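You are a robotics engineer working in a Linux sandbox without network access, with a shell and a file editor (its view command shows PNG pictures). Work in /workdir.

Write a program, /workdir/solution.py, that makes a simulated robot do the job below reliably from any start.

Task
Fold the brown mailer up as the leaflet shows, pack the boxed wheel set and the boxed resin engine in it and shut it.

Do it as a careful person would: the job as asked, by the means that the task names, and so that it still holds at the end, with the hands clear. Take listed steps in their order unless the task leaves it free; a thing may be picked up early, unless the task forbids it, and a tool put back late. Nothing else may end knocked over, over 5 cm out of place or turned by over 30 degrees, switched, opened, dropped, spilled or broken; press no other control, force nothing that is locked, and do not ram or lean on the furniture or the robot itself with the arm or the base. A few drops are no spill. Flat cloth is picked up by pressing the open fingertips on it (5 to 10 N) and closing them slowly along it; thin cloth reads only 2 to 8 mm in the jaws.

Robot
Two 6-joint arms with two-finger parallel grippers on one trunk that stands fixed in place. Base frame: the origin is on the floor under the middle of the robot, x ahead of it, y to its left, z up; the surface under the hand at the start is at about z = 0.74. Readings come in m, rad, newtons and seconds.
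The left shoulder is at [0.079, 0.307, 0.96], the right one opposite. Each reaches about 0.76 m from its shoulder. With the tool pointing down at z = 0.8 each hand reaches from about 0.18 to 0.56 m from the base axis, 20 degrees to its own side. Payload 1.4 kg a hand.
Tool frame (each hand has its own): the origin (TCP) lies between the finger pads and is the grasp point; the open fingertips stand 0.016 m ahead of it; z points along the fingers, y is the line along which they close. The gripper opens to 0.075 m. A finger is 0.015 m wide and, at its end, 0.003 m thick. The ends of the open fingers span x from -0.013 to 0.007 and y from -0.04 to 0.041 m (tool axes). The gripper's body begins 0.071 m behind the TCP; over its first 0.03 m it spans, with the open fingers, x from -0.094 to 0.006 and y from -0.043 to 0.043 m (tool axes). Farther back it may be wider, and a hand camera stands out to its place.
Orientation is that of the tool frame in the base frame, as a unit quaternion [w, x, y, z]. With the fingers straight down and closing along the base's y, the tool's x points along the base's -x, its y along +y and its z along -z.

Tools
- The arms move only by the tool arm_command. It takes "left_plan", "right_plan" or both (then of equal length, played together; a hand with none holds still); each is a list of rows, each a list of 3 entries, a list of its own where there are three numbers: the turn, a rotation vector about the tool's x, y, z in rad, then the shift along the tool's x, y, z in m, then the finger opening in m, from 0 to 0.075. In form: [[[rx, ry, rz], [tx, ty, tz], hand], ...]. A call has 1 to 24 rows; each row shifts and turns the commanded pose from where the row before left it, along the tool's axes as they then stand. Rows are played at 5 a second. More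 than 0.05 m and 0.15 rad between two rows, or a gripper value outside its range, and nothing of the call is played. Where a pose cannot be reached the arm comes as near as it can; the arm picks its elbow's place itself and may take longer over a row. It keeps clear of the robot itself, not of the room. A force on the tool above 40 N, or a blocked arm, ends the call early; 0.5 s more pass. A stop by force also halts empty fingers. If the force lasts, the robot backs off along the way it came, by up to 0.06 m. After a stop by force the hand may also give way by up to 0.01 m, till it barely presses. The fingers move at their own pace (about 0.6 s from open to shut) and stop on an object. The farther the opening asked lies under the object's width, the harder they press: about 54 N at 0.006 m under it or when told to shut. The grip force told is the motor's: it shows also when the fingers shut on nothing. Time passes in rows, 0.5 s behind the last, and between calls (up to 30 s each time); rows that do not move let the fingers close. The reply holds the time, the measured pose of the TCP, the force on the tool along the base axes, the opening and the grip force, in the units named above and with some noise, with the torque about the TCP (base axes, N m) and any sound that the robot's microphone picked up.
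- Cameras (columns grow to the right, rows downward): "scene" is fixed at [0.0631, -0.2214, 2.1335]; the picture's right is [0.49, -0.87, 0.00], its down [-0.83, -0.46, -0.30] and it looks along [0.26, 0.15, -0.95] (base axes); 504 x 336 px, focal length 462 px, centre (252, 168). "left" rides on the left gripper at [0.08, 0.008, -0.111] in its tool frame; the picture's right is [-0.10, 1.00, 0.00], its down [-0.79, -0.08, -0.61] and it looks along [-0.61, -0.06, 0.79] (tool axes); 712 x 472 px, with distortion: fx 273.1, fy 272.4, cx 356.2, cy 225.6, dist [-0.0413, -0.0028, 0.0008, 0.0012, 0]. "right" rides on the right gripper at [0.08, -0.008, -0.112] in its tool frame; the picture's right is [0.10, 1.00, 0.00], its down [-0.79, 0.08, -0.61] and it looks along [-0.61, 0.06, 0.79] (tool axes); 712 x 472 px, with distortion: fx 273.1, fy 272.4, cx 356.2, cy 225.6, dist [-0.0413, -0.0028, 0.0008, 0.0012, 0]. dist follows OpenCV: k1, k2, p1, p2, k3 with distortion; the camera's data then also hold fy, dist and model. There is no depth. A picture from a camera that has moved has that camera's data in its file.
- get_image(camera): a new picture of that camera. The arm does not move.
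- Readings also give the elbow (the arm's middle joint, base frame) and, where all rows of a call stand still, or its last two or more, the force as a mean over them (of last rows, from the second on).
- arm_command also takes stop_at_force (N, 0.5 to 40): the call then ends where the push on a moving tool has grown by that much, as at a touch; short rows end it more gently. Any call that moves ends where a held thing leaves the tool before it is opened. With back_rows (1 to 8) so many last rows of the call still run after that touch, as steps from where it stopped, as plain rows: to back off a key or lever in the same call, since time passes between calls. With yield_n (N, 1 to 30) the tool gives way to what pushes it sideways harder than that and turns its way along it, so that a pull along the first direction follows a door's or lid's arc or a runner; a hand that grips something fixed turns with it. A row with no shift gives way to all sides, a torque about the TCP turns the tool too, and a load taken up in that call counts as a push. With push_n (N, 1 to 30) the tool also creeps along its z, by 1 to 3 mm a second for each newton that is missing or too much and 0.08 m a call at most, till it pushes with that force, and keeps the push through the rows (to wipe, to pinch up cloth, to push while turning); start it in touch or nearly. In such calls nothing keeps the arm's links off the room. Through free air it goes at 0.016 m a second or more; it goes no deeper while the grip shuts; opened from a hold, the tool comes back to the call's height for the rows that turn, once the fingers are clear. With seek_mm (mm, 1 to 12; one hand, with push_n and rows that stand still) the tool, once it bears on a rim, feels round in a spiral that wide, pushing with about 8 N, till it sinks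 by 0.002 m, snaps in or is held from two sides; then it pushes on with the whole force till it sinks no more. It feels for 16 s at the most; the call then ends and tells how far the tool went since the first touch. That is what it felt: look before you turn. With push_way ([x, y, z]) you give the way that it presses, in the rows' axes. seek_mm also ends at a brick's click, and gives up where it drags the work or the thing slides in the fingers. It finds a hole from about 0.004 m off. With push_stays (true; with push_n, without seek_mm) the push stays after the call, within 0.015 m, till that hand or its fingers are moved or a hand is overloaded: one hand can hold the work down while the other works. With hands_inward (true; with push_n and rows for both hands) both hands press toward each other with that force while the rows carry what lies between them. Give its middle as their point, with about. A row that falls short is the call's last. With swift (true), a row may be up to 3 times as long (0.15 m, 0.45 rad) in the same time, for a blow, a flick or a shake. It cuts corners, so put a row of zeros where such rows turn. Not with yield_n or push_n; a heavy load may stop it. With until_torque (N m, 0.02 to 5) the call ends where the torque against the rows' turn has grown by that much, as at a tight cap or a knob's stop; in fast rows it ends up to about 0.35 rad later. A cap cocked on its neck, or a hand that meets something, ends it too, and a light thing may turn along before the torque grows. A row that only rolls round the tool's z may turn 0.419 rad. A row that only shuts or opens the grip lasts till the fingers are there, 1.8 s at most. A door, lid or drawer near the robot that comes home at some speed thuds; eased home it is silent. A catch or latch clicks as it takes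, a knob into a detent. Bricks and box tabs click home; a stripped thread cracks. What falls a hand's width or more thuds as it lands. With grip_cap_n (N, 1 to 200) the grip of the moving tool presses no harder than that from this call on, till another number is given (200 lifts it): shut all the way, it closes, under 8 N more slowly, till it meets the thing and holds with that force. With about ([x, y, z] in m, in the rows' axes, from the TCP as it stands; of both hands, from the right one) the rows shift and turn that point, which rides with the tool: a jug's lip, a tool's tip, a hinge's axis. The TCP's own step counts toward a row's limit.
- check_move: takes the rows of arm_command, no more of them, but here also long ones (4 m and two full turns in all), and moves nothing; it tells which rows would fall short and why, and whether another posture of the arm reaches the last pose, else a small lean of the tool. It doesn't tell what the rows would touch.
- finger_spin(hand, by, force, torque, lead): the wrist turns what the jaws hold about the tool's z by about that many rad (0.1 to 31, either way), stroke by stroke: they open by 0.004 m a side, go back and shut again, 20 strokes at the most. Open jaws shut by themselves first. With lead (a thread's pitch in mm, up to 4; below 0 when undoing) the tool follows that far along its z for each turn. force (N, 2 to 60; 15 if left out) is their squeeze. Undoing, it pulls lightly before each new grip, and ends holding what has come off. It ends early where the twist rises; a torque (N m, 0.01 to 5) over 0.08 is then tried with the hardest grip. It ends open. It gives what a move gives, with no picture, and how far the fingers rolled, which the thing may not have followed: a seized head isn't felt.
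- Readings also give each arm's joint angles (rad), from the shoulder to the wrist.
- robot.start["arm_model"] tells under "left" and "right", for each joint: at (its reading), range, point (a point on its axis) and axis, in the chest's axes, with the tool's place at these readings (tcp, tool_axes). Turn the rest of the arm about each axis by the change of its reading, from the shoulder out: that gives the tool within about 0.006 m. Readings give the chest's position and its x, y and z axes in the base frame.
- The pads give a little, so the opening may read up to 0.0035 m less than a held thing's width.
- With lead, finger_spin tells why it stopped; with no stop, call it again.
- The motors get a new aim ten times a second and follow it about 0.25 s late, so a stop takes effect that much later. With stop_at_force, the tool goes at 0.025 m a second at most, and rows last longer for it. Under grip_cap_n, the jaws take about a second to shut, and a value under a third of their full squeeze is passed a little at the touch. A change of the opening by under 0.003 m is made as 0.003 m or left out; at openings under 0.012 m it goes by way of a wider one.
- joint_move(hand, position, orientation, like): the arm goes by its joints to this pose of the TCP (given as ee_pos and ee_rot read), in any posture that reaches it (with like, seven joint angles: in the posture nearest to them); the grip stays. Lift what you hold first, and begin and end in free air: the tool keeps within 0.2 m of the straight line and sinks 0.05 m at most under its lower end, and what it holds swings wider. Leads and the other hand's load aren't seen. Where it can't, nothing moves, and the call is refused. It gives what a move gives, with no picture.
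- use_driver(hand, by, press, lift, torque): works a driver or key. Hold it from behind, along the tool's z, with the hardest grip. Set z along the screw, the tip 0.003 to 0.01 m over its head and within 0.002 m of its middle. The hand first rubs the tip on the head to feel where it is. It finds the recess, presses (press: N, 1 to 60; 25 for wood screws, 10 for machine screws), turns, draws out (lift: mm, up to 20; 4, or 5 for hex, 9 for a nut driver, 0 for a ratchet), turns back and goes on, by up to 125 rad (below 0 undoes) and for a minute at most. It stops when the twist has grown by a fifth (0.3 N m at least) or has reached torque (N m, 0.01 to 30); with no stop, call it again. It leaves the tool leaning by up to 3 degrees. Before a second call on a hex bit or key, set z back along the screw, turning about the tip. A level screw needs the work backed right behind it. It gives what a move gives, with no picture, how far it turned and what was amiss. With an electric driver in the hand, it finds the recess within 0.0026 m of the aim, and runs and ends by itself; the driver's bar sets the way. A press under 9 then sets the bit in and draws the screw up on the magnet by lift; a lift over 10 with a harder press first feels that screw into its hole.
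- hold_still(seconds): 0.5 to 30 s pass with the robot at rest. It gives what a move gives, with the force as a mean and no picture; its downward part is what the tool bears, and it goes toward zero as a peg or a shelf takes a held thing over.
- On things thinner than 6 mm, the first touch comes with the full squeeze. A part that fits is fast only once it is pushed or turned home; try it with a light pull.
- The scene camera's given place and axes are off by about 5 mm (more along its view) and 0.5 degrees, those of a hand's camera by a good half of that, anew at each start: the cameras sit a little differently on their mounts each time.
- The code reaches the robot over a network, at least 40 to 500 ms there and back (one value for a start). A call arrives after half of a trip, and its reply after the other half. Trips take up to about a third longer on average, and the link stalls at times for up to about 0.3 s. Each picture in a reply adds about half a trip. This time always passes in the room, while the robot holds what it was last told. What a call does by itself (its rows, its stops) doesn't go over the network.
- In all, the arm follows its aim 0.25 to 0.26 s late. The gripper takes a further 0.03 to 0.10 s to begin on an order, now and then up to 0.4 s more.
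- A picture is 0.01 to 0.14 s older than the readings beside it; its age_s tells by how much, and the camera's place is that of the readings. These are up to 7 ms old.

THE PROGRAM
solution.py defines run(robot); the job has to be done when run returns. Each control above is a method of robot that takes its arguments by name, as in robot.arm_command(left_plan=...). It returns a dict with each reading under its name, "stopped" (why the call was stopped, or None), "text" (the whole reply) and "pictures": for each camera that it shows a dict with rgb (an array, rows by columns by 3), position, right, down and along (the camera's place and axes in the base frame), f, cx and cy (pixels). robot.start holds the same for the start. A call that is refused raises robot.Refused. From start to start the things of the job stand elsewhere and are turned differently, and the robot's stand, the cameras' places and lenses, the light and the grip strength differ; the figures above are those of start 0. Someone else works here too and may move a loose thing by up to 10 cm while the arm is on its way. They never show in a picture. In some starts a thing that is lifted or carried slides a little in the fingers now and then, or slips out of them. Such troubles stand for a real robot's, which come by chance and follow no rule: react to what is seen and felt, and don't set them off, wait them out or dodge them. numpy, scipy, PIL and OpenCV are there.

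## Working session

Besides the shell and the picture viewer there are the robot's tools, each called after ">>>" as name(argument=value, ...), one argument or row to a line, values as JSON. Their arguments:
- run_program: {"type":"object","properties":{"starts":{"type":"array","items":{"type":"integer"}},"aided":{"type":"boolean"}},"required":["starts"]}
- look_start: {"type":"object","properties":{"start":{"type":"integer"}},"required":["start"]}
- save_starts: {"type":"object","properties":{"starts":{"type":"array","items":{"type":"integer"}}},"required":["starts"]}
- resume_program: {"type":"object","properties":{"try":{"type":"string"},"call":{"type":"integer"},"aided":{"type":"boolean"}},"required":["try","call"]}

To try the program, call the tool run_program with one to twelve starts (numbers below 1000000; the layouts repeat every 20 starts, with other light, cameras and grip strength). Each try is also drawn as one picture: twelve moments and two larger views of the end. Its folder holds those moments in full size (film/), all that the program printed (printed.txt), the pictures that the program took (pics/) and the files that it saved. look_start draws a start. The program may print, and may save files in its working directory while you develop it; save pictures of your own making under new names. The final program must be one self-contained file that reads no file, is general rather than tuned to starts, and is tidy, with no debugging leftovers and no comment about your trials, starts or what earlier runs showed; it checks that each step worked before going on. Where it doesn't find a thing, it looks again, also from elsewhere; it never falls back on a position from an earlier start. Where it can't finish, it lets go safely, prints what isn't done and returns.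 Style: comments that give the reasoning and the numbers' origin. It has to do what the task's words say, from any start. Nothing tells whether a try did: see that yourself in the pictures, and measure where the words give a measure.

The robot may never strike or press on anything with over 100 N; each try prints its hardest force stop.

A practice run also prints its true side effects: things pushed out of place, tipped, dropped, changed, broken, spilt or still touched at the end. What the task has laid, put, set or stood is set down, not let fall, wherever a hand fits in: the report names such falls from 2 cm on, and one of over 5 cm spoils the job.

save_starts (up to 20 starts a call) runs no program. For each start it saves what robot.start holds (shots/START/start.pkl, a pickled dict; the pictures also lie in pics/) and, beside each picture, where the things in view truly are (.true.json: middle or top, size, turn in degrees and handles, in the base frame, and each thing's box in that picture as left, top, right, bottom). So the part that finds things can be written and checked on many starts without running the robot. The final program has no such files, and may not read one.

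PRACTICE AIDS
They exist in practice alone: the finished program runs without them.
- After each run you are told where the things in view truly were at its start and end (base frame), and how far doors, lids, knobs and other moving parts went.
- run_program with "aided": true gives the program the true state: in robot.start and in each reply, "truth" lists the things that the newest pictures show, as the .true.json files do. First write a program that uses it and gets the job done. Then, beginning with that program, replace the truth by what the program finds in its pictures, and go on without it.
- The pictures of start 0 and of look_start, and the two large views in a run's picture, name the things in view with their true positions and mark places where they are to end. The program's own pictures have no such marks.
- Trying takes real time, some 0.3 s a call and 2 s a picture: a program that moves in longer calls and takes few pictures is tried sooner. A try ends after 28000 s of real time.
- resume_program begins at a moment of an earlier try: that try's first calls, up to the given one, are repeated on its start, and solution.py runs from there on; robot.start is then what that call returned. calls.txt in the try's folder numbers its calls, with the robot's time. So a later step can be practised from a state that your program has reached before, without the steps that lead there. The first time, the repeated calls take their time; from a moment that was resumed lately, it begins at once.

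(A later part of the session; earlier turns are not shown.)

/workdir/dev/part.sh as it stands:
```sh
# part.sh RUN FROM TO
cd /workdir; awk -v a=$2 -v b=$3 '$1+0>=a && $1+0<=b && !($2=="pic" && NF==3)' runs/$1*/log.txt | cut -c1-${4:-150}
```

```bash
cd /workdir && cat src/a_geom.py src/b_vision.py
```

```text
import itertools
import re
from typing import NamedTuple

import cv2
import numpy as np
from scipy.ndimage import gaussian_filter1d
from scipy.spatial.transform import Rotation

HANDS = ("left", "right")
SIDE = {"left": 1, "right": -1}
OTHER = {"left": "right", "right": "left"}
TABLE = 0.74                      # table top; the calibration refers each arm to it
DOWN = np.diag([-1.0, 1.0, -1.0])  # fingers straight down, closing along y
OPEN = 0.075
MM = 0.001
CAMERA = np.array([0.08, 0.0, -0.111])   # a hand camera's place in its tool frame


# --------------------------------------------------------------------------- geometry

def turn(vector):
    """Rotation matrix of a rotation vector."""
    return cv2.Rodrigues(np.asarray(vector, float))[0]


def rot(axis, degrees):
    return turn(np.eye(3)["xyz".index(axis)] * np.radians(degrees))


def rotvec(matrix):
    return Rotation.from_matrix(matrix).as_rotvec()


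def unit(v):
    return v / (np.linalg.norm(v, axis=-1, keepdims=True) + 1e-12)


def dot(a, b):
    return (a * b).sum(-1)


def read_pose(reply, hand):
    w, x, y, z = reply[hand + "_ee_rot"]
    return np.array(reply[hand + "_ee_pos"]), Rotation.from_quat([x, y, z, w]).as_matrix()


class Arm:
    """Kinematics of one arm, and a linear model of how its true pose differs from the read one."""

    JOINTS = [0, 1, 3, 4, 5, 6]   # the third of the seven readings is a dummy
    # Spread of the error terms: six joint zeros, sag of four joints, shift and tilt of the arm's foot.
    SPREAD = np.r_[np.radians([0.7, 1.0, 1.0, 3.5, 3.0, 3.0]), np.radians([0.5, 0.4, 0.6, 0.6]),
                   0.013, 0.011, 0.008, np.radians([0.8, 1.2])]
    STIFFNESS = np.array([80, 80, 80, 10, 10, 10])   # N m / rad: motor torque over the joint's lag
    DRAG = np.radians([0.17, 0.4, 0.35, 0.25, 0.25, 0.28])   # friction leaves a joint this far behind

    def __init__(self, model, chest):
        j = self.JOINTS
        self.q0 = np.array(model["at"])[j]
        self.limits = np.array(model["range"])[j]
        self.points = np.array(model["point"])[j] + chest
        self.axes = unit(np.array(model["axis"])[j])
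        self.tcp = np.array(model["tcp"]) + chest
        self.tool = turn(rotvec(np.array(model["tool_axes"]).T))

    def forward(self, q):
        """TCP, tool axes, and a point and the direction of each joint's axis."""
        R, t, points, axes = np.eye(3), np.zeros(3), [], []
        for point, axis, angle in zip(self.points, self.axes, q - self.q0):
            points.append(R @ point + t)
            axes.append(R @ axis)
            R = R @ turn(axis * angle)
            t = points[-1] - R @ point
        return R @ self.tcp + t, R @ self.tool, np.array(points), np.array(axes)

    def inverse(self, p, R, q):
        """Joint angles for a pose, starting from q, and by how much (m) they miss it.

        A degree counts as one millimetre only, so at a joint's end the hand leans and keeps its place."""
        low, high = (self.limits + [0.03, -0.03]).T
        for _ in range(30):
            p1, R1, points, axes = self.forward(q)
            miss = np.r_[p - p1, 0.057 * rotvec(R @ R1.T)]
            J = np.vstack([np.cross(axes, p1 - points).T, 0.057 * axes.T])
            J = J * np.where(J.T @ miss > 0, q < high, q > low)
            step = np.linalg.solve(J.T @ J + 5e-5 * np.eye(6), J.T @ miss)
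            if np.abs(step).max() < 2e-4:
                break
            q = np.clip(q + step * min(1.0, 0.4 / np.abs(step).max()), low, high)
        return q, np.linalg.norm(miss)

    def jacobian(self, q, at):
        """Shift of the point `at` and turn of the tool for each joint's turn."""
        _, _, points, axes = self.forward(q)
        return np.vstack([np.cross(axes, at - points).T, axes.T])

    def lead(self, q, at, force):
        """The joint angles to command so that the soft arm stands at q and pushes with `force` at `at`."""
        q = q + force @ self.jacobian(q, at)[:3] / self.STIFFNESS
        return np.clip(q, self.limits[:, 0] + 0.03, self.limits[:, 1] - 0.03)

    def error_basis(self, q, at):
        """Shift of the point `at` and turn of the tool for each error term."""
        _, R, points, axes = self.forward(q)
        J = self.jacobian(q, at)
        # A joint sags with the lever of the hand's weight, here as a share of the longest lever.
        lever = dot(axes, np.cross(points[5] - points, [0, 0, -1.0]))[1:5] / [0.45, 0.3, 0.11, 0.04]
        tilt = np.vstack([np.cross(np.eye(3)[:2], at - points[0]).T, np.eye(3)[:, :2]])
        return np.hstack([J, J[:, 1:5] * lever, np.eye(6)[:, :3], tilt])


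# --------------------------------------------------------------------------- the mailer

# Mailer frame: origin on the table under the middle of the bottom, x toward the lid, y to the left.
# Sizes in mm, as measured on the flat blank.
CARD = 2.8
HALF_X, HALF_Y, WALL = 56.5, 93.3, 63.0


def _panels():
    """name: (parent, point on the crease, its axis, outline); a fold counts positive inward."""
    def both(points):
        return points + [(x, -y) for x, y in points[::-1]]

    panels = {
        "bottom": (None, (0, 0), (0, 0), both([(-56.5, 93.3), (56.5, 93.3)])),
        "front": ("bottom", (-56.5, 0), (0, 1), both([(-119.4, 90), (-56.5, 90)])),
        "back": ("bottom", (56.5, 0), (0, -1), both([(56.5, 90), (119.4, 90)])),
        "lid": ("back", (119.4, 0), (0, -1), both([(119.4, 83), (229.2, 83)])),
        "flap": ("lid", (229.2, 0), (0, -1), both([(229.2, 82), (262, 82), (273, 79), (281, 71), (284, 60)])),
    }
    ear = [(58.5, 90), (58.5, 140), (62, 143.5), (100.5, 143.5), (114, 120), (117, 90)]
    wing = [(120.5, 83), (123, 99), (131, 112), (144, 124), (166, 139), (200, 139.5), (220, 83)]
    for hand, s in SIDE.items():
        for name, parent, y0, outline in (
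                ("front ear", "front", 90, [(-x, y) for x, y in ear]),
                ("back ear", "back", 90, ear),
                ("outer", "bottom", 93.3, [(-56.5, 93.3), (-56.5, 156.3), (56.5, 156.3), (56.5, 93.3)]),
                ("top", hand + " outer", 156.3, [(-54, 156.3), (-53.5, 163.1), (53.5, 163.1), (54, 156.3)]),
                ("inner", hand + " top", 163.1, [(-53.5, 163.1), (-50.5, 225), (50.5, 225), (53.5, 163.1)]),
                ("wing", "lid", 83, wing)):
            panels[f"{hand} {name}"] = (parent, (0, s * y0), (s, 0), [(x, s * y) for x, y in outline])
    return panels


PANELS = _panels()
NAMES = list(PANELS)


def panel_name(hand, name):
    """The full name of a panel; of a pair, the one on that hand's side."""
    name = name.replace("_", " ")
    return name if name in PANELS else f"{hand} {name}"


def _sides(name):
    """(start, end, outward normal) of each side of a panel's outline, in m."""
    corners = np.array([(x, y, 0) for x, y in PANELS[name][3]]) * MM
    for a, b in zip(corners, np.roll(corners, -1, 0)):
        normal = unit(np.cross(b - a, [0, 0, 1]))
        yield a, b, normal * np.sign(normal @ (a - corners.mean(0)))


def _marks():
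    """Points every 4 mm along cut edges and creases: panel, place, outward normal, is-crease."""
    def on_crease(point, name):
        _, (x, y), axis, outline = PANELS[name]
        k = 1 if axis[0] else 0
        ends = [c[1 - k] for c in outline if c[k] == (x, y)[k]]
        return abs(point[k] / MM - (x, y)[k]) < 0.1 and min(ends) - 8 < point[1 - k] / MM < max(ends) + 8

    rows = []
    for i, name in enumerate(NAMES):
        children = [n for n in NAMES if PANELS[n][0] == name]
        for a, b, normal in _sides(name):
            count = int(np.linalg.norm(b - a) / 0.004)
            for share in (np.arange(count if count > 1 else 0) + 0.5) / max(count, 1):
                point = a + (b - a) * share
                if not any(on_crease(point, child) for child in children):
                    rows.append((i, point, normal, i > 0 and on_crease(point, name)))
    return [np.array(column) for column in zip(*rows)]


MARK_PANEL, MARK_AT, MARK_NORMAL, MARK_CREASE = _marks()
BOUNDS = [np.array([np.r_[n, -n @ a] for a, _, n in _sides(name)]) for name in NAMES]


def _carried(name, by):
    return name is not None and (name == by or _carried(PANELS[name][0], by))


CARRIES = np.array([[_carried(name, by) for name in NAMES] for by in NAMES])


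class Mailer:
    """state: x, y, yaw, then the fold angle (rad) of each panel but the bottom."""

    def __init__(self, x, y, yaw):
        self.state = np.r_[x, y, yaw, np.zeros(len(NAMES) - 1)]

    @staticmethod
    def index(name):
        return 2 + NAMES.index(name)

    def __getitem__(self, name):
        return float(np.degrees(self.state[self.index(name)]))

    def __setitem__(self, name, degrees):
        self.state[self.index(name)] = np.radians(degrees)

    def moved(self, change):
        other = Mailer(0, 0, 0)
        other.state = self.state + change
        return other

    def folded(self, hand, **folds):
        other = self.moved(0)
        for name, degrees in folds.items():
            other[panel_name(hand, name)] = degrees
        return other

    @property
    def axes(self):
        return turn([0, 0, self.state[2]])

    @property
    def origin(self):
        return np.array([self.state[0], self.state[1], TABLE])

    def frames(self):
        """For each panel the turn and shift that take its flat mid-plane to the base frame."""
        Rs, ts = [self.axes], [self.origin + [0, 0, CARD / 2 * MM]]
        for name in NAMES[1:]:
            parent, point, axis, _ = PANELS[name]
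            k, point = NAMES.index(parent), np.array([*point, 0]) * MM
            Rs.append(Rs[k] @ turn(np.array([*axis, 0]) * self.state[self.index(name)]))
            ts.append(ts[k] + Rs[k] @ point - Rs[-1] @ point)
        return np.array(Rs), np.array(ts)

    def marks(self, eye):
        """The marks that no panel hides from `eye`: index, place, outward normal, face normal."""
        Rs, ts = self.frames()
        R = Rs[MARK_PANEL]
        at = np.einsum("nij,nj->ni", R, MARK_AT) + ts[MARK_PANEL]
        seen = np.ones(len(at), bool)
        for Rk, tk, bounds in zip(Rs, ts, BOUNDS):
            a, e = (at - tk) @ Rk, (eye - tk) @ Rk
            behind = a[:, 2] * np.sign(e[2]) < -0.001
            hit = a + (e - a) * (a[:, 2] / (a[:, 2] - e[2] + 1e-12))[:, None]
            seen &= ~(behind & (hit @ bounds[:, :3].T + bounds[:, 3] < 0.002).all(1))
        k = np.flatnonzero(seen)
        return k, at[k], np.einsum("nij,nj->ni", R[k], MARK_NORMAL[k]), R[k, :, 2]

    def motion(self, k, at):
        """How the marks k move with each entry of the state: (marks, state, 3)."""
        Rs, ts = self.frames()
        out = np.zeros((len(k), len(self.state), 3))
        out[:, 0, 0] = out[:, 1, 1] = 1
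        out[:, 2] = np.cross([0, 0, 1], at - self.origin)
        for i, name in enumerate(NAMES[1:], 1):
            _, point, axis, _ = PANELS[name]
            pivot = Rs[i] @ [*point, 0] * MM + ts[i]
            out[:, 2 + i] = np.cross(Rs[i] @ [*axis, 0], at - pivot) * CARRIES[i, MARK_PANEL[k]][:, None]
        return out


class Item(NamedTuple):
    """One of the boxes to pack: its size (mm), and where it lies, with its length along `yaw`."""
    name: str
    size: tuple
    origin: np.ndarray = None
    yaw: float = 0.0

    @property
    def axes(self):
        return turn([0, 0, self.yaw])


ITEMS = Item("wheel set", (85, 48, 19)), Item("resin engine", (75, 45, 18))


# --------------------------------------------------------------------------- pictures

class View:
    """A picture with its camera; `q` and `tool` are the readings of the arm that carries it."""

    def __init__(self, name, picture, q=None, tool=None):
        self.name, self.q, self.tool = name, q, tool
        self.rgb = np.asarray(picture["rgb"])
        self.focal = np.array([picture["f"], picture.get("fy", picture["f"])])
        self.centre = np.array([picture["cx"], picture["cy"]]) - 0.5
        self.dist = np.asarray(picture.get("dist", np.zeros(5)), float)
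        axes = np.array([picture["right"], picture["down"], picture["along"]]).T
        self.told = np.array(picture["position"], float), turn(rotvec(axes))
        self.eye, self.axes = self.told
        colour = self.rgb.astype(np.float32)
        self.log = np.log((colour[..., 0] + colour[..., 1]) / 2 + 8)
        # Card and wood are warm in colour. The robot's grey parts and the leaflet are not.
        soft = cv2.GaussianBlur(colour, (0, 0), 1.0)
        foreign = ((soft[..., 0] < 60) | (soft[..., 0] - soft[..., 2] < 26)).astype(np.uint8)
        foreign = cv2.morphologyEx(foreign, cv2.MORPH_OPEN, np.ones((5, 5), np.uint8))
        self.usable = 1 - cv2.dilate(foreign, np.ones((7, 7), np.uint8))

    def correct(self, twist):
        """Put the camera at its told pose, shifted and turned by twist."""
        self.eye, self.axes = self.told[0] + twist[:3], turn(twist[3:]) @ self.told[1]

    def project(self, points):
        """Pixels of points; those out of the lens's field go far off the picture."""
        c = (points - self.eye) @ self.axes
        xy = c[..., :2] / np.maximum(c[..., 2:], 1e-3)
        x, y, r2 = xy[..., 0], xy[..., 1], dot(xy, xy)
        k1, k2, p1, p2, k3 = self.dist
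        gain = 1 + r2 * (k1 + r2 * (k2 + r2 * k3))
        bent = np.stack([x * gain + 2 * p1 * x * y + p2 * (r2 + 2 * x * x),
                         y * gain + p1 * (r2 + 2 * y * y) + 2 * p2 * x * y], -1)
        return np.where(((r2 < 4) & (c[..., 2] > 0.01))[..., None], bent * self.focal + self.centre, -1000.0)

    @staticmethod
    def sample(image, pixels, how=cv2.INTER_LINEAR):
        grid = pixels.astype(np.float32).reshape(pixels.shape[0], -1, 2)
        return cv2.remap(image, grid, None, how).reshape(pixels.shape[:-1] + image.shape[2:])

    def evidence(self, mailer, reach):
        """How much the picture looks like an edge at up to `reach` pixels across each visible mark."""
        k, at, normal, face = mailer.marks(self.eye)
        sight = unit(self.eye - at)
        crease = MARK_CREASE[k]
        cut_shows = (dot(sight, normal) > 0.12) & ~crease
        at = at + face * (np.sign(dot(sight, face)) * ~cut_shows * CARD / 2 * MM)[:, None]
        pixel = self.project(at)
        along = unit(self.project(at + np.cross(face, normal) * MM) - pixel)
        across = along[:, ::-1] * [-1, 1]
        across *= np.sign(dot(self.project(at + normal * MM) - pixel, across))[:, None]
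        offsets = np.arange(-reach - 6, reach + 6.1, 0.5)
        line = pixel[:, None] + offsets[:, None] * across[:, None]
        profile = np.mean([self.sample(self.log, line + i * along[:, None]) for i in (-1.5, -0.5, 0.5, 1.5)], 0)
        usable = self.sample(self.usable, line, cv2.INTER_NEAREST)
        usable = cv2.erode(usable, np.ones((1, 9), np.uint8))
        # Flat on the table, a far edge is a step to the brighter wood, a near edge a thin dark
        # line (the cut face) and a crease a wide, faint one.
        step = gaussian_filter1d(profile, 1.6, order=1) * 6
        thin = gaussian_filter1d(profile, 2.2, order=2) * 14
        wide = gaussian_filter1d(profile, 4.0, order=2) * 60
        strength = np.where(crease[:, None], wide, np.where(cut_shows[:, None], thin, step))
        strength = np.tanh(np.maximum(strength, 0) / 0.15) * usable
        return k, at, pixel, across, offsets[12:-12], strength[:, 12:-12], usable[:, len(offsets) // 2] > 0

    def slopes(self, mailer, k, at, pixel, across):
        """Pixels that each mark moves across its edge with the camera's twist and the mailer's state."""
        g = np.stack([dot(self.project(at + e * 1e-4) - pixel, across) for e in np.eye(3)], 1) / 1e-4
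        g[np.abs(g).max(1) > 1e5] = 0
        return np.hstack([-g, -np.cross(at - self.eye, g), dot(mailer.motion(k, at), g[:, None])])


def fit(view, mailer, mean, cov, start=None, widths=(8, 5, 3, 2, 1.4, 1.2)):
    """Fit [camera twist, change of the mailer's state], with a Gaussian prior, to the picture's edges.

    Returns the values, the picture's information on them and, for each mark, how well it found
    an edge (nan where it is hidden)."""
    z = (mean if start is None else start).copy()
    for width in widths:
        view.correct(z[:6])
        shape = mailer.moved(z[6:])
        k, at, pixel, across, offsets, strength, usable = view.evidence(shape, int(2.5 * width) + 1)
        J = view.slopes(shape, k, at, pixel, across)
        before, after = np.roll(strength, 1, 1), np.roll(strength, -1, 1)
        peaks = ((strength >= before) & (strength > after)) * strength ** 2
        places = offsets + np.clip((before - after) / 4 / np.minimum(before + after - 2 * strength, -1e-9), -0.25, 0.25)
        z0 = z
        for _ in range(5):
            pull = peaks * np.exp(-0.5 * ((places - (J @ (z - z0))[:, None]) / width) ** 2)
            total = pull.sum(1)
            found = total / (total + 0.1)
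            # Neighbouring marks err alike, so about ten of them count as one measurement.
            weighted = J.T * found / (10 * width ** 2)
            info = weighted @ J
            target = weighted @ ((pull * places).sum(1) / (total + 1e-9) + J @ (z0 - mean))
            z = mean + cov @ np.linalg.solve(info @ cov + np.eye(len(z)), target)
    view.correct(z[:6])
    support = np.full(len(MARK_PANEL), np.nan)
    support[k[usable]] = found[usable]
    return z, info, support


def search_blank(view):
    """The likeliest (x, y, yaw) of the flat blank, by matching edge directions on the table's plane."""
    cell = 0.003
    xs, ys = np.arange(-0.1, 0.9, cell), np.arange(-0.65, 0.65, cell)
    plane = np.stack(np.broadcast_arrays(xs[:, None], ys, TABLE + CARD * MM), -1)
    pixels = view.project(plane)
    flat = cv2.GaussianBlur(view.sample(cv2.GaussianBlur(view.log, (0, 0), 0.7), pixels), (0, 0), 0.8)
    usable = cv2.erode(view.sample(view.usable, pixels, cv2.INTER_NEAREST), np.ones((7, 7), np.uint8))
    gx, gy = np.gradient(flat)
    slope = gx + 1j * gy
    # Doubling the angle makes both signs of an edge alike; the wide mean takes out the wood's grain.
    field = slope ** 2 / (np.abs(slope) ** 2 + 0.015 ** 2) * usable
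    field = np.dstack([field.real, field.imag]).astype(np.float32)
    field = (cv2.GaussianBlur(field, (0, 0), 1.2) - cv2.GaussianBlur(field, (0, 0), 6)) * usable[..., None]
    spectrum = np.fft.fft2(field[..., 0] + 1j * field[..., 1], (360, 450))
    best = (-np.inf,)
    for yaw in np.radians(np.arange(-60, 61, 2.5)):
        R = turn([0, 0, yaw])
        cells = np.round(MARK_AT @ R.T / cell).astype(int)
        pattern = np.zeros(spectrum.shape, complex)
        pattern[cells[:, 0], cells[:, 1]] = (MARK_NORMAL @ R.T @ [1, 1j, 0]) ** 2
        match = np.fft.ifft2(spectrum * np.conj(np.fft.fft2(pattern))).real[:len(xs), :len(ys)]
        i, j = np.unravel_index(match.argmax(), match.shape)
        best = max(best, (match[i, j], xs[i], ys[j], yaw))
    return best


def find_fingertip(view, expected):
    """The pixel of a dark fingertip before a bright ground near `expected`, or None."""
    u, v = np.round(expected).astype(int) - 24
    zoom = 4
    patch = cv2.resize(view.rgb[v:v + 48, u:u + 48, 0].astype(np.float32), None, fx=zoom, fy=zoom)
    dark, ground = np.percentile(patch, 3), np.median(patch[:20 * zoom])
    _, labels, stats, _ = cv2.connectedComponentsWithStats((patch < (dark + ground) / 2).astype(np.uint8))
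    if ground < 2 * dark or len(stats) < 2:
        return None
    rows, columns = np.nonzero(labels == 1 + stats[1:, cv2.CC_STAT_AREA].argmax())
    top = rows < rows.min() + 3 * zoom
    # The top three rows of a clean tip are four to seven pixels wide.
    if rows.min() == 0 or not 9 < top.sum() / zoom ** 2 < 24 or (rows < rows.min() + 10 * zoom).sum() > 130 * zoom ** 2:
        return None
    return np.array([u, v - 1.7]) + (np.array([columns[top].mean(), rows[top].mean()]) + 0.5) / zoom - 0.5


class Calibration:
    """A Kalman filter over the arms' errors, the cameras' mounts and the flat blank's place."""

    ARM = {"left": slice(0, 15), "right": slice(15, 30)}
    MOUNT = {"left": slice(30, 36), "right": slice(36, 42), "scene": slice(42, 48)}
    PLACE = slice(48, 51)
    PLAY = np.radians([0.2, 0.15, 0.15, 0.25, 0.25, 0.35])   # backlash, anew in each picture
    FINGERTIPS = np.array([[0.005, -0.0398, 0.0165], [0.005, 0.0398, 0.0165]])

    def __init__(self, arms):
        self.arms = arms
        mount = np.r_[[0.003] * 3, [0.005] * 3]
        self.x = np.zeros(51)
        self.cov = np.diag(np.r_[Arm.SPREAD, Arm.SPREAD, mount, mount, 2.5 * mount, 0.03, 0.03, 0.08] ** 2)

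    def basis(self, view):
        """The camera's twist for each entry of the state, and the covariance of the rest of it."""
        A, play = np.zeros((6, 51)), np.zeros((6, 6))
        if view.name == "scene":
            A[:, self.MOUNT["scene"]] = np.eye(6)
        else:
            arm = self.arms[view.name]
            A[:, self.ARM[view.name]] = arm.error_basis(view.q, view.told[0])
            A[:, self.MOUNT[view.name]] = np.kron(np.eye(2), view.tool[1])
            play = arm.jacobian(view.q, view.told[0]) * self.PLAY
        return A, play @ play.T

    def error(self, hand, q):
        """Shift and turn from the read pose of a hand to its true one."""
        p, R, _, _ = self.arms[hand].forward(q)
        lever = R @ CAMERA       # the model was fitted at the camera
        twist = self.arms[hand].error_basis(q, p + lever) @ self.x[self.ARM[hand]]
        return twist[:3] + lever - turn(twist[3:]) @ lever, turn(twist[3:])

    def learn_mount(self, view):
        """Where the open fingertips show in the picture tells how the camera sits on the hand."""
        p, R = view.tool
        tips = p + self.FINGERTIPS @ R.T

        def pixels(mount):
            view.correct(np.kron(np.eye(2), R) @ mount)
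            return view.project(tips).ravel()

        expected = pixels(np.zeros(6))
        seen = [find_fingertip(view, e) for e in expected.reshape(2, 2)]
        if any(s is None for s in seen):
            return False
        H = np.zeros((4, 51))
        H[:, self.MOUNT[view.name]] = np.array([pixels(e * 1e-3) - expected for e in np.eye(6)]).T / 1e-3
        surprise = np.ravel(seen) - expected - H @ self.x
        S = H @ self.cov @ H.T + 0.4 ** 2 * np.eye(4)
        if surprise @ np.linalg.solve(S, surprise) > 25:
            return False
        gain = self.cov @ H.T @ np.linalg.inv(S)
        self.x, self.cov = self.x + gain @ surprise, self.cov - gain @ S @ gain.T
        return True

    def match(self, view, blank):
        """Fit the flat blank from several first guesses. Returns the marks' support and the new x, cov."""
        camera, play = self.basis(view)
        A = np.zeros((6 + len(blank.state), 51))
        A[:6], A[6:9, self.PLACE] = camera, np.eye(3)
        mean, cov = A @ self.x, A @ self.cov @ A.T
        cov[:6, :6] += play
        results = [fit(view, blank, mean, cov, start) for start in first_guesses(view, blank, mean, cov)]
        z, info, support = max(results, key=lambda result: np.nansum(result[2]))
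        A, cov, info = A[:9], cov[:9, :9], info[:9, :9]
        gain = self.cov @ A.T @ np.linalg.inv(cov)
        shrink = cov - np.linalg.inv(np.linalg.inv(cov) + info)
        return support, self.x + gain @ (z - mean)[:9], self.cov - gain @ shrink @ gain.T


def first_guesses(view, mailer, mean, cov, count=3):
    """The prior's mean, and those of many draws from the prior that put the most marks on edges."""
    view.correct(mean[:6])
    shape = mailer.moved(mean[6:])
    reach = 60
    k, at, pixel, across, _, strength, _ = view.evidence(shape, reach)
    J = view.slopes(shape, k, at, pixel, across)
    values, vectors = np.linalg.eigh(cov)
    root = vectors * np.sqrt(np.maximum(values, 0))
    random = np.random.default_rng(0)
    draws = random.standard_normal((3000, len(mean)))
    for blur, jitter in ((4, 0.3), (3, 0.15), (2, 0.08), (1.5, 0)):
        soft = gaussian_filter1d(strength, 2 * blur) - gaussian_filter1d(strength, 8 * blur)
        soft[:, [0, -1]] = 0
        cells = np.clip(2 * (draws @ (J @ root).T + reach) + 0.5, 0, 4 * reach).astype(int)
        draws = draws[np.argsort(-soft[np.arange(len(k)), cells].sum(1))[:40]]
        if jitter:
            draws = np.repeat(draws, 50, 0) + jitter * random.standard_normal((2000, len(mean)))
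    return [mean] + [mean + root @ d for d in draws[:count * 8:8]]
```

```bash
cd /workdir && cat dev/design.py dev/dry.py dev/load.py dev/dbg.py dev/mk.py; ls; ls runs 2>/dev/null | tail -12
```

```text
exec(open('/workdir/dev/load.py').read())
from scipy.spatial import ConvexHull
np.set_printoptions(precision=1)
job=load_job('011','cal'); rig=job.rig; arms=rig.arms; rig.calibration.x[:]=0; at=job.at
KEY={v:LONG[k] for k,v in SHORT.items()}
def box(x=0.36,y=0,yaw=0,**ang):
    m=Mailer(x,y,np.radians(yaw))
    for k,v in ang.items():
        for kk in ([k] if k in KEY else ['l'+k,'r'+k]): m[KEY[kk]]=v
    job.mailer=m; return m
def _cyl(x,r,z0,z1): return [(x+r*np.cos(a),r*np.sin(a),z) for a in np.arange(8)*np.pi/4 for z in(z0,z1)]
def _blk(x0,x1,y0,y1,z): return [(x,y,z) for x in(x0,x1) for y in(y0,y1)]
PIECES=[]
for s in(-1,1):
    PIECES+=[('f%+d'%s,s,_blk(-4,7,0,3*s,16)+_blk(-45,7,0,16*s,-30)),('u%+d'%s,s,_blk(-45,7,0,16*s,-30)+_blk(-88,7,0,23*s,-58)+_blk(-88,7,0,23*s,-71))]
PIECES+=[('palm',0,_blk(-94,6,-43,43,-71)+_blk(-94,6,-43,43,-98)),('cyl',0,_cyl(-44,32,-98,-215)),('cam',0,_blk(70,105,-22,22,-102)+_blk(70,105,-22,22,-138)),('rod',0,_blk(-15,80,-12,12,-118)+_blk(-15,80,-12,12,-130))]
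HULLS=[ConvexHull(np.array(p[2],float)) for p in PIECES]
def _edgepts(h):
    E={tuple(sorted((a,b))) for s in h.simplices for a in s for b in s if a!=b}
    return np.vstack([np.linspace(h.points[a],h.points[b],7) for a,b in E])
HP=[np.unique(_edgepts(h).round(2),axis=0) for h in HULLS]
def _grid(i):
    o=np.array(PANELS[NAMES[i]][3]); pts=[np.linspace(a,b,int(np.linalg.norm(a-b)/2)+2) for a,b in zip(o,np.roll(o,-1,0))]
    return np.c_[np.vstack(pts),np.zeros(sum(map(len,pts)))]
GRID=[_grid(i) for i in range(len(NAMES))]
SH={v:k for k,v in KEY.items()}; SH['bottom']='bot'
def clear(P,m=None,lim=8):
    m=m or job.mailer; Rs,ts=m.frames(); out={}
    for (name,s,_),h,hp in zip(PIECES,HULLS,HP):
        o=P.p*1000+P.R@[0,s*P.opening*500,0]; W=hp@P.R.T+o
        out['table']=min(out.get('table',(99,)),(W[:,2].min()-740,name,16-hp[W[:,2].argmin(),2]))
        for i,n in enumerate(NAMES):
            L=(GRID[i]@Rs[i].T+ts[i]*1000-o)@P.R; d=(L@h.equations[:,:3].T+h.equations[:,3]).max(1)-1.4; k=d.argmin(); best=(d[k],name,16-L[k,2])
            A=(W-ts[i]*1000)@Rs[i]; e=np.maximum((A@BOUNDS[i][:,:3].T+BOUNDS[i][:,3]*1000).max(1),np.abs(A[:,2])-1.4); k=e.argmin()
            out[SH[n]]=min(out.get(SH[n],(99,)),best,(e[k],name,16-hp[k,2]))
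    return {k:v for k,v in out.items() if v[0]<lim}
Q0={h:np.array([0,0.2,1.6,1.3,1.57,0]) for h in HANDS}
def reach(h,P,q=None):
    best=None
    for q0 in([q] if q is not None else [])+[Q0[h]]:
        q1,miss=arms[h].inverse(P.p,P.R,q0); q1,miss=arms[h].inverse(P.p,P.R,q1)
        if best is None or miss<best[1]-1e-4: best=(q1,miss)
        if miss<1e-3: break
    q1,miss=best; lim=arms[h].limits; mg=np.degrees(np.minimum(q1-lim[:,0],lim[:,1]-q1))
    return q1,(mg.min() if miss<1e-3 else -miss*1000),mg.argmin()
def cloud(h,P,q):
    pts=[(hp[::3]+[0,s*P.opening*500,0])@P.R.T+P.p*1000 for (_,s,_),hp in zip(PIECES,HP)]
    p,R,PP,A=arms[h].forward(q); w=p+R@[-0.044,0,-0.167]; j4=PP[3]+A[3]*((w-PP[3])@A[3]); el=PP[2]+A[2]*((w-PP[2])@A[2])
    S=np.array([w+A[4]*0.06,j4]+[j4+(el-j4)*s for s in(.25,.5)])*1000; pts=np.vstack(pts)
    return np.vstack([pts,S]),np.r_[np.zeros(len(pts)),42,45,35,35]
def report(tag='',lim=8,**poses):
    s=str(tag); C={}
    for h,P in poses.items():
        q,mg,j=reach(h,P); C[h]=c,r=cloud(h,P,q)
        bd=(np.hypot(np.maximum(c[:,0]-150,0),np.maximum(c[:,2]-880,0))-r).min()
        s+=' |%s j%d:%.0f'%(h[0].upper(),j+1,mg)+(' body%.0f'%bd if bd<25 else '')+' '+' '.join('%s:%.0f(%s@%.0f)'%(k,*v) for k,v in clear(P,lim=lim).items())
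    if len(C)==2:
        (a,ra),(b,rb)=C.values(); s+=' |gap %.0f hg %d'%((np.linalg.norm(a[:,None]-b,axis=2)-ra[:,None]-rb).min(),hgap(*poses.values()))
    print(s)
def render(poses,m=None,az=-60,el=30,size=400,scale=1.0):
    m=m or job.mailer; Rs,ts=m.frames(); Rv=rot('z',az)@rot('y',el); pts=[];col=[]
    light=unit(np.array([-.3,.4,1]))
    for i,n in enumerate(NAMES):
        o=np.array(PANELS[n][3]); g=np.stack(np.meshgrid(np.arange(o[:,0].min(),o[:,0].max(),.6/scale),np.arange(o[:,1].min(),o[:,1].max(),.6/scale),[0]),-1).reshape(-1,3)
        e=(g@BOUNDS[i][:,:3].T+BOUNDS[i][:,3]*1000).max(1); g=g[e<0]; e=e[e<0]
        pts.append(g@Rs[i].T+ts[i]*1000); col.append(np.outer(np.where(e>-1,.3,.65+.35*abs(Rs[i][:,2]@light)),[235,180,120]))
    for P in poses:
        for (name,s,_),h in zip(PIECES,HULLS):
            for tri,eq in zip(h.simplices,h.equations):
                T=(h.points[tri]+[0,s*P.opening*500,0])@P.R.T+P.p*1000; n=int(max(np.linalg.norm(T-np.roll(T,1,0),axis=1))*1.5*scale)+2
                u,v=np.meshgrid(np.linspace(0,1,n),np.linspace(0,1,n)); k=u+v<=1
                pts.append(T[0]+np.outer(u[k],T[1]-T[0])+np.outer(v[k],T[2]-T[0])); col.append(np.tile(np.array([90,110,200] if name=='cam' else [130,130,135])*(.8+.4*(P.R@eq[:3])@light),(k.sum(),1)))
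    c=(np.vstack(pts)-m.origin*1000-[0,0,70])@Rv; col=np.vstack(col); k=np.argsort(-c[:,0]); c=c[k]; col=col[k]
    u=(size/2-c[:,1]*scale).astype(int); v=(size/2-c[:,2]*scale).astype(int); k=(u>=0)&(u<size)&(v>=0)&(v<size)
    im=np.full((size,size,3),245,np.uint8); im[v[k],u[k]]=np.clip(col[k],0,255); return im
def toward(dx,dy,roll_az):
    """tool pointing (dx,dy,-1); camera side toward azimuth roll_az"""
    z=unit(np.array([np.tan(np.radians(dx)),np.tan(np.radians(dy)),-1.])); return turn(unit(np.cross([0,0,-1],z))*np.arccos(-z[2]))@rot('z',roll_az+180)@DOWN
def hgap(P,Q):
    best=99
    for A,B in((P,Q),(Q,P)):
        W=np.vstack([(hp+[0,s*A.opening*500,0])@A.R.T+A.p*1000 for (_,s,_),hp in zip(PIECES,HP)])
        for (n,s,_),h in zip(PIECES,HULLS):
            L=(W-B.p*1000)@B.R-[0,s*B.opening*500,0]; best=min(best,(L@h.equations[:,:3].T+h.equations[:,3]).max(1).min())
    return round(best)
def led(h,P):
    q=reach(h,P)[0]; return Pose(*arms[h].forward(arms[h].lead(q,P.p+P.R@P.contact,P.push))[:2],P.opening)
def gap(**poses):
    C=[cloud(h,P,reach(h,P)[0]) for h,P in poses.items()]; (a,ra),(b,rb)=C
    return round(min((np.linalg.norm(a[:,None]-b,axis=2)-ra[:,None]-rb).min(),hgap(*poses.values())))
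# kinematic dry run of solution.py: reach, body and arm-arm margins
import sys
D={}; exec(open('/workdir/dev/design.py').read(),D)
G={}; exec(open('/workdir/solution.py').read(),G); np=G['np']; import pickle,base64,os,traceback
n,prev,d=pickle.loads(base64.b64decode(G['STATE'])); Pose=G['Pose']; HANDS=G['HANDS']
job=object.__new__(G['Job']); job.__dict__.update(G['restore'](d)); rig=job.rig; rig.aim={h:Pose(*a) for h,a in rig.aim.items()}
class S:
    verbose=False; log=[]
    def __getattr__(s,k): return lambda **kw:{}
spy=S(); spy.prev=prev; rig.robot=spy
for a in sys.argv[1:]:
    k,v=a.split('='); 
    if k=='x': job.mailer.state[0]=float(v)
    else: prev[k]=float(v)
G['sync'](job,spy)
for a in sys.argv[1:]:
    if a[:2]=='x=': job.mailer.state[0]=float(a[2:])
G['ckpt']=lambda *a:None; G['sync']=lambda *a,**k:None; rig.look=lambda c:None
Q={h:rig.joints(h) for h in HANDS}; cur={h:Pose(*rig.command[h],rig.aim[h].opening) for h in HANDS}; T=[0]; LAST=[0]
def where(): return '<'.join([f.name for f in traceback.extract_stack() if f.name not in('<module>','where','play','move','plan','go','step','experiment','fold','shut')][::-1][:3])
SRC=open('/workdir/solution.py').read().split('\n')
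def play(poses,squeeze=None,*a,**k):
    bd=gap=99; jm=(99,)
    for i in range(max(map(len,poses.values()))):
        T[0]+=0.2
        for h in poses: cur[h]=poses[h][i]; Q[h]=rig.arms[h].inverse(cur[h].p,cur[h].R,Q[h])[0]
        for h in poses: l=rig.arms[h].limits; m=np.degrees(np.minimum(Q[h]-l[:,0],l[:,1]-Q[h])); jm=min(jm,(round(m.min()),h[0]+str(m.argmin()+1)))
        if i%2 and i<len(poses[h])-1: continue
        C={h:D['cloud'](h,cur[h],Q[h]) for h in HANDS}
        for h in poses: c,r=C[h]; bd=min(bd,(np.hypot(np.maximum(c[:,0]-150,0),np.maximum(c[:,2]-880,0))-r).min())
        (a,ra),(b,rb)=C.values(); gap=min(gap,(np.linalg.norm(a[:,None]-b,axis=2)-ra[:,None]-rb).min())
    T[0]+=0.8
    for h in poses:
        r=rig.reading; rig.command[h]=cur[h][:2]; r[h+'_ee_pos']=cur[h].p; r[h+'_ee_rot']=np.roll(G['Rotation'].from_matrix(cur[h].R).as_quat(),1); r[h+'_joint angles']=np.insert(Q[h],2,0); r[h+'_grip_width']=cur[h].opening+(0.008 if squeeze==9 else 0); r[h+'_grasp_force']=10
    hits=[h[0]+':%s:%.0f(%s@%.0f)'%(k,*v) for h in HANDS for k,v in D['clear'](rig.aim[h]._replace(opening=max(rig.aim[h].opening,0.003)),job.mailer,lim=5).items() if v[2]>42 or k=='table' and v[0]<-3.5]
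    if hits and hits!=LAST[0] and os.environ.get('NEAR'): print('near',*hits,where()[-50:])
    LAST[0]=hits
    if bd<20 or gap<15 or jm[0]<8: print('body %.0f gap %.0f'%(bd,gap),jm,where())
rig.play=play; rig.pose=lambda h:Pose(*rig.aim[h][:2],rig.reading[h+'_grip_width'])
plan0=rig.plan
def plan(paths,step):
    r=plan0(paths,step)
    if r and step>=0.015:
        for h in r:
            worst={}
            for i,P in enumerate(r[h][2:]):
                q=rig.arms[h].inverse(P.p,P.R,Q[h])[0]; sh,tw=rig.calibration.error(h,q)
                for k,v in D['clear'](P._replace(p=P.p+sh,R=tw@P.R),job.mailer,lim=3).items(): worst[k]=min(worst.get(k,(99,)),(*v,i+2))
            if worst: print('PATH',h,*['%s:%.0f(%s@%.0f row%d'%(k,*v)+'/%d)'%len(r[h]) for k,v in worst.items()],where()[:110])
    if r is None:
        print('UNREACHABLE',[['j%d:%.0f'%(x[2]+1,x[1]) for x in [D['reach'](h,P) for P in paths[h]]] for h in paths],where())
        for h in paths: Q[h]=D['reach'](h,paths[h][-1])[0]
        return {h:[Pose(*rig.arms[h].forward(Q[h])[:2],paths[h][-1].opening)] for h in paths}
    return r
rig.plan=plan
def _loc(job,kind):
    x,y,_,yaw,_=prev[kind.name[:5]]
    return kind._replace(origin=job.seen.get(kind.name,np.array([x/1000,y/1000,0.74]))*[1,1,0]+[0,0,.74],yaw=np.radians(yaw))
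G['Job'].locate=_loc; G['Job'].track=lambda *a,**k:None; G['Job'].note=lambda j,w:print('--',w,round(T[0])); rig.trim=lambda h:None; rig.carrying=False
G['experiment'](job,spy); print('dry ok, %.0f s'%T[0])
import glob,pickle,sys
exec(''.join(open(f).read() for f in sorted(glob.glob('/workdir/src/*.py'))))
STATE=''
exec(open('/workdir/dev/harness.py').read()); exec(open('/workdir/dev/dbg.py').read())
def load_job(run,name):
    n,prev,d=pickle.load(open(sorted(glob.glob(f'/workdir/runs/{run}*/ck_{name}.pkl'))[-1],'rb'))
    job=object.__new__(Job); job.__dict__.update(restore(d)); job.rig.aim={h:Pose(*a) for h,a in job.rig.aim.items()}; return job
def load_log(run): return pickle.load(open(sorted(glob.glob(f'/workdir/runs/{run}*/log.pkl'))[-1],'rb'))
def draw(view,mailer,support=None,zoom=1):
    im=cv2.resize(view.rgb,None,fx=zoom,fy=zoom,interpolation=cv2.INTER_CUBIC)
    k,at,pixel,*_=view.evidence(mailer,1)
    for i,p in zip(k,pixel):
        s=1 if support is None else support[i]
        col=(0,0,255) if np.isnan(s) else (0,255,0) if s>0.5 else (255,0,0)
        cv2.circle(im,(int((p[0]+.5)*zoom),int((p[1]+.5)*zoom)),1,col,-1)
    return im if view.name=='scene' else im[::-1,::-1].copy()
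def sheet(ims,path,cols=3,size=(600,400)):
    ims=[cv2.resize(i,size,interpolation=cv2.INTER_AREA) for i in ims]
    while len(ims)%cols: ims.append(np.zeros_like(ims[0]))
    cv2.imwrite(path,np.vstack([np.hstack(ims[i:i+cols]) for i in range(0,len(ims),cols)])[...,::-1])
import pickle,time,sys,glob
np.set_printoptions(precision=2,suppress=True,linewidth=200)
# mk.py x1 [RUN CKPT [CALL]]: CALL moves the checkpoint's arm state to that call of the same run
import sys,glob,base64,pickle
import numpy as np
src=''.join(open(f).read() for f in sorted(glob.glob('/workdir/src/*.py')))
st=''
if len(sys.argv)>2:
    d=sorted(glob.glob(f'/workdir/runs/{sys.argv[2]}{"" if "_" in sys.argv[2] else "_*"}'))[-1]; b=open(f'{d}/ck_{sys.argv[3]}.pkl','rb').read()
    if len(sys.argv)>4:
        _,_,J=pickle.loads(b); n=int(sys.argv[4]); L=pickle.load(open(d+'/log.pkl','rb')); e=[e for e in L if e['n']<=n and 'cmd' in e][-1]; R=J['rig'][2]
        R['reading']=e['r']; R['command']=e['cmd']; R['aim']=e.get('aim') or {h:(*e['poses'][h][:2],0 if e['r'][h+'_grasp_force']>3 else e['poses'][h][2]) for h in e['poses']}
        if 'state' in e: J['mailer'][2]['state']=e['state']
        b=pickle.dumps((n,e['true'],J))
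    st=base64.b64encode(b).decode(); print(d,pickle.loads(b)[0])
out=src+'\n'+open('/workdir/dev/harness.py').read()+f'\nSTATE={st!r}\n'+open('/workdir/dev/'+sys.argv[1]+'.py').read()
compile(out,'solution.py','exec'); open('/workdir/solution.py','w').write(out)
dev
pics
runs
shots
solution.py
src
start0
v
085_start16
086_start16
087_start16
088_start0
089_start23
089_start28
089_start35
089_start36
090_start23
090_start28
090_start35
090_start36
```

```bash
cd /workdir && python3 dev/steps.py 090_start23 | cut -c1-200; cat dev/strokes.py
```

```text
01:34:30
== 090_start23
84 raise an ear back t=144: (359,-10,1,-2,0)lbe74
128 raise back t=247: [{'stopped': 'stopped in row 24 (left hand): the arm was blocked (hand  133] !a move ended early: stopped in row 24 (left hand): the arm was blocked (hand on so (326,32,0,-1,0)B3
156 lift left side t=300: (369,5,1,0,0)li32
174 lift right side t=341: (369,1,1,1,0)ri29
192 raise front t=382: (367,1,0,0,0)
217 raise front t=436: (365,1,0,0,0)F44
263 raise front t=547: (347,-8,26,-1,26)F72
297 fold left front ear t=615: (373,-3,1,-1,0)F78 lfe65
311 fold right front ear t=652: (373,-4,1,-1,0)rfe66
334 stand back up t=702: (383,-2,0,1,0)B78 lw-16 ri14
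352 fold right back ear t=754: (383,-2,1,1,0)rbe65
375 raise right side t=802: [short 381] (396,-1,0,1,0)F69 B66 rfe70 rbe68 ro50 ri20
400 raise left side t=848: [short 406] (400,-6,0,-1,0)lo38
425 bend right side in t=895: (400,-6,0,-1,0)F63 B60 ro55 ri29
436 roll left side ears t=924: (400,-7,0,-1,0)lfe92 lbe92 lo91 lt10 li63 (401,-9,0,-1,0)F80 rfe77 ro48 [lost 459] (401,-14,2,0,1)B90 L-4 lt57 li122 rfe73 rbe85 ro37 (401,7,0,0,0)B76 lfe76 lbe75 lo48 l
490 roll left side ears t=1039: (401,-1,0,0,0)F72 B70 lfe81 lbe80 lo68 rbe66 (402,-5,0,1,0)F76 B66 lbe76 lo63 [lost 513] (413,-27,0,-3,0)F80 B88 lfe90 lbe90 lo90 li125 rbe84 (409,-10,0,-5,0)B75 lfe77 
544 roll left side ears t=1153: (410,-18,0,-4,0)F74 B70 lfe81 lbe80 lo67 rfe69 rbe67 (412,-25,0,-3,0)B65 lbe74 lo60 [lost 567] (418,-46,0,-8,0)B77 lbe78 lo55 rbe73 (418,-46,0,-8,0)lo50 lt33 END ', 'ra
exec(open('/workdir/dev/load.py').read())
for d in sorted(glob.glob(f'/workdir/runs/{sys.argv[1]}*')):
    L=[e for e in pickle.load(open(d+'/log.pkl','rb')) if 'cmd' in e]; steps=[(int(l.split()[1]),l) for l in open(d+'/log.txt') if l.startswith('STEP')]+[(9999,'')]
    for (a,l),(b,_) in zip(steps,steps[1:]):
        k,h=('lbe','left') if 'an ear' in l else ('F','right') if 'raise the front' in l else ('li','left') if 'left side off' in l else ('ri','right') if 'right side off' in l else (None,None)
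        if not k: continue
        E=[e for e in L if a<e['n']<=b]; o=''
        up=lambda e:abs(e['aim'][h][1][2,1])>0.3
        for e0,e1,e2 in zip(E,E[1:],E[2:]):
            if up(e2) and not up(e1): o+=' | g%.0f/%.0f %d>%d g%.0f/%.0f'%(e0['r'][h+'_grip_width']*1000,e0['r'][h+'_grasp_force'],e1['true'].get(k,0),e2['true'].get(k,0),e2['r'][h+'_grip_width']*1000,e2['r'][h+'_grasp_force'])
        print(d[-2:],k,o)
```

```bash
cd /workdir && python3 dev/strokes.py 090 | cut -c1-700; sh dev/part.sh 090_start23 192 235 170
```

```text
23 lbe  | g61/7 4>0 g49/0 | g62/8 4>9 g52/0 | g60/8 13>59 g48/2 | g60/7 27>72 g47/0 | g11/6 93>129 g5/10
23 li  | g66/12 2>50 g56/8 | g60/8 21>69 g54/8
23 ri  | g66/11 3>50 g57/7 | g63/7 21>69 g54/7
23 F  | g70/9 4>0 g57/0 | g2/0 0>0 g0/45
23 F  | g70/6 4>7 g58/0 | g73/7 11>54 g61/0 | g70/10 26>73 g58/0 | g71/12 36>78 g59/0 | g71/12 39>79 g59/0 | g71/11 36>80 g59/0
23 F  | g64/7 44>85 g50/0 | g12/7 90>136 g3/24
28 lbe  | g60/11 4>7 g47/0 | g59/7 12>60 g48/7 | g56/9 26>76 g43/8 | g4/9 95>130 g6/11
35 lbe  | g63/12 4>50 g49/2 | g56/7 22>70 g46/8 | g50/6 34>85 g39/6 | g3/18 93>119 g12/11
35 li  | g67/8 2>50 g56/12 | g62/6 21>70 g52/9
35 ri  | g66/12 3>50 g57/10 | g62/7 21>69 g51/8
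35 F  | g68/10 4>8 g55/0 | g73/11 12>54 g59/4 | g62/8 27>74 g54/8 | g3/20 92>124 g8/7
36 lbe  | g60/10 4>51 g48/9 | g56/9 21>71 g44/9 | g4/11 94>137 g3/9
193  L -52,421,184 F0.0,-0.1,0.0  
194  R -124,55,13|-49,55,15 F0.2,0.2,0.0 g75/0  
195  R -129,57,-2|-54,57,-1 F0.4,-0.4,-15.7 g75/0 M=(369,1,0,1,0) 
196  R -125,58,-2|-54,58,-1 F0.5,-0.8,-16.2 g70/9  
197  R -124,58,2|-54,58,-0 F0.8,-0.7,-16.5 g70/6 F=4 
198  R -88,57,43|-49,57,2 F-0.4,-0.5,-14.1 g57/0 M=(368,1,0,1,0) F=0 
199  R -126,55,3|-54,55,2 F1.2,-0.8,-8.4 g72/0  
200  R -125,55,74|-52,56,73 F0.2,-0.5,-1.0 g73/0  
201  R -121,55,13|-49,55,15 F0.5,0.3,-0.3 g73/0  
202  R -125,56,0|-51,58,0 F1.4,-1.1,-18.1 g75/0 M=(368,1,1,0,0) B=28 
203  R -120,56,1|-57,57,0 F1.7,-1.1,-18.4 g63/4 M=(369,1,1,1,0) 
204  R -113,57,1|-59,58,-0 F2.0,-1.4,-19.1 g55/2 M=(368,1,1,0,0) 
205  R -106,57,0|-60,58,-0 F1.9,-1.2,-18.6 g46/0  
206  R -100,57,0|-61,58,0 F1.7,-1.2,-18.8 g39/2  
207  R -92,57,1|-62,58,0 F1.9,-1.1,-18.7 g30/1  
208  R -78,57,1|-64,57,0 F2.0,-1.0,-18.6 g15/1 M=(367,1,1,0,0) 
209  R -67,58,0 F2.1,-1.3,-18.7 g2/0  
210  R -66,58,0 F1.9,-0.7,-17.8  
211  R -61,58,1 F2.9,1.0,-12.6 M=(367,1,0,0,0) B=26 
212  R -62,58,1 F2.9,0.9,-12.6  
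213  R -140,58,7|-66,58,1 F4.3,-2.0,-13.8 g74/0 M=(367,1,1,0,0) 
214  R -139,56,78|-65,56,72 F0.2,0.3,-0.2 g75/0 M=(367,1,0,0,0) 
215  L -59,144,201 F0.0,0.1,-0.3 R -62,145,200 F-0.3,-0.2,-0.3  
218  L -57,420,183 F-0.1,-0.2,0.4  
219  R -125,55,12|-50,55,15 F0.3,-0.5,-0.5 g75/0  
220  R -128,58,-2|-53,58,-0 F0.1,-0.5,-15.7 g75/0  
221  R -123,59,-2|-53,58,-1 F0.4,-0.9,-16.0 g70/6  
222  R -123,59,2|-53,58,-0 F0.6,-0.9,-16.3 g70/5 F=4 
223  R -91,57,45|-52,58,2 F-0.1,-0.4,-14.2 g58/0 F=7 
224  R -130,57,4|-56,56,1 F2.0,-1.0,-9.6 g75/0  
225  R -130,56,74|-55,55,72 F-0.0,0.2,0.1 g75/0  
226  R -121,55,12|-46,55,14 F-0.1,0.2,0.8 g75/0  
227  R -125,58,-2|-50,58,-1 F0.3,-0.6,-16.0 g75/0  
228  R -122,59,-2|-49,58,-1 F0.8,-1.0,-16.8 g73/7  
229  R -122,59,2|-50,59,-0 F0.8,-0.8,-16.6 g73/6 F=11 
230  R -92,59,47|-52,59,2 F0.5,-0.4,-13.9 g61/0 M=(369,1,0,1,0) F=54 
231  R -129,57,4|-56,57,2 F2.3,-1.4,-10.7 g73/0 M=(369,1,1,1,0) F=24 
232  R -128,56,75|-54,55,72 F-0.0,0.0,-0.1 g73/0 M=(369,1,0,1,0) 
233  R -121,56,12|-48,56,15 F-0.0,-0.1,-0.5 g73/0  
234  R -124,58,-2|-50,57,-1 F0.4,-0.5,-15.8 g73/0  
235  R -122,58,-2|-52,58,-1 F0.4,-0.5,-16.0 g70/10 M=(368,1,0,1,0) 
```

```bash
cd /workdir && ls dev dev/src_v1; grep -n "def " dev/src_v1/e_*.py | cut -c1-120 | head -40; grep -ln "152\|overfold" dev/*.py dev/src_v1/* runs/*/solution.py 2>/dev/null | head -20; ls runs/090_start23 | head -30
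```

```text
dev:
d1.py
dbg.py
design.py
dry.py
e1.py
e2.py
fit1.pkl
fit1.py
fit2.py
fitk.py
fitkeep.py
fitkeep2.py
fric.py
handshape.py
harness.py
keep.pkl
keepfit.pkl
keepmodel.py
kin.py
layouts.py
layouts2.py
lib0.py
load.py
log.sh
margins.py
mk.py
model0.py
part.sh
show.py
src_v1
steps.py
steps.sh
strokes.py
t_cal.py
tab.py
vis0.py
why.py
x1.py
x2.py
x_pack.py
x_tuck.py
x_wings.py

dev/src_v1:
a_geom.py
b_vision.py
c_rig.py
d_job.py
e_fold.py
2:    def glide(self, **paths):
5:    def press(self, hand, point, R, force, opening=75, finger=0, above=60):
10:    def lift(self, *hands, by=0.06):
15:    def anchor(self, hand, y=57):
18:    def drag(self, hand, goal, x=40, tilt=10):
34:    def tip_up(self, hand, point, outward, R, width, lean=48):
42:        def pose(degrees, opening, force, z=1, shared=False, under=0):
62:    def take(self, hand, panel, point, R, opening=30, away=0.04, rise=0.05):
71:    def bend(self, hand, panel, point, R, stages, down=5, inward=0, rest=1):
82:    def leave(self, hand, away=0.04, opening=0.03):
90:    def raise_side(self, hand):
101:    def pinching(self, hand, outer, top, inner, force=0):
109:    def meet_side(self, hand):
115:    def quit_side(self, hand):
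119:    def erect(self, hand, wall):
124:    def seat(self, hand):
128:        def prop(y, z, opening, down=0):
131:        def ridge(z, force=0, inward=0):
153:    def tip(self, hand, finger=0):
159:    def roll(self, hand, first):
runs/069_start16/solution.py
calls.txt
ck_128.pkl
ck_138.pkl
ck_147.pkl
ck_156.pkl
ck_174.pkl
ck_192.pkl
ck_217.pkl
ck_263.pkl
ck_288.pkl
ck_297.pkl
ck_311.pkl
ck_325.pkl
ck_334.pkl
ck_352.pkl
ck_366.pkl
ck_375.pkl
ck_400.pkl
ck_425.pkl
ck_436.pkl
ck_48.pkl
ck_490.pkl
ck_544.pkl
ck_57.pkl
ck_66.pkl
ck_75.pkl
ck_84.pkl
ck_cal.pkl
ck_end.pkl
film
```

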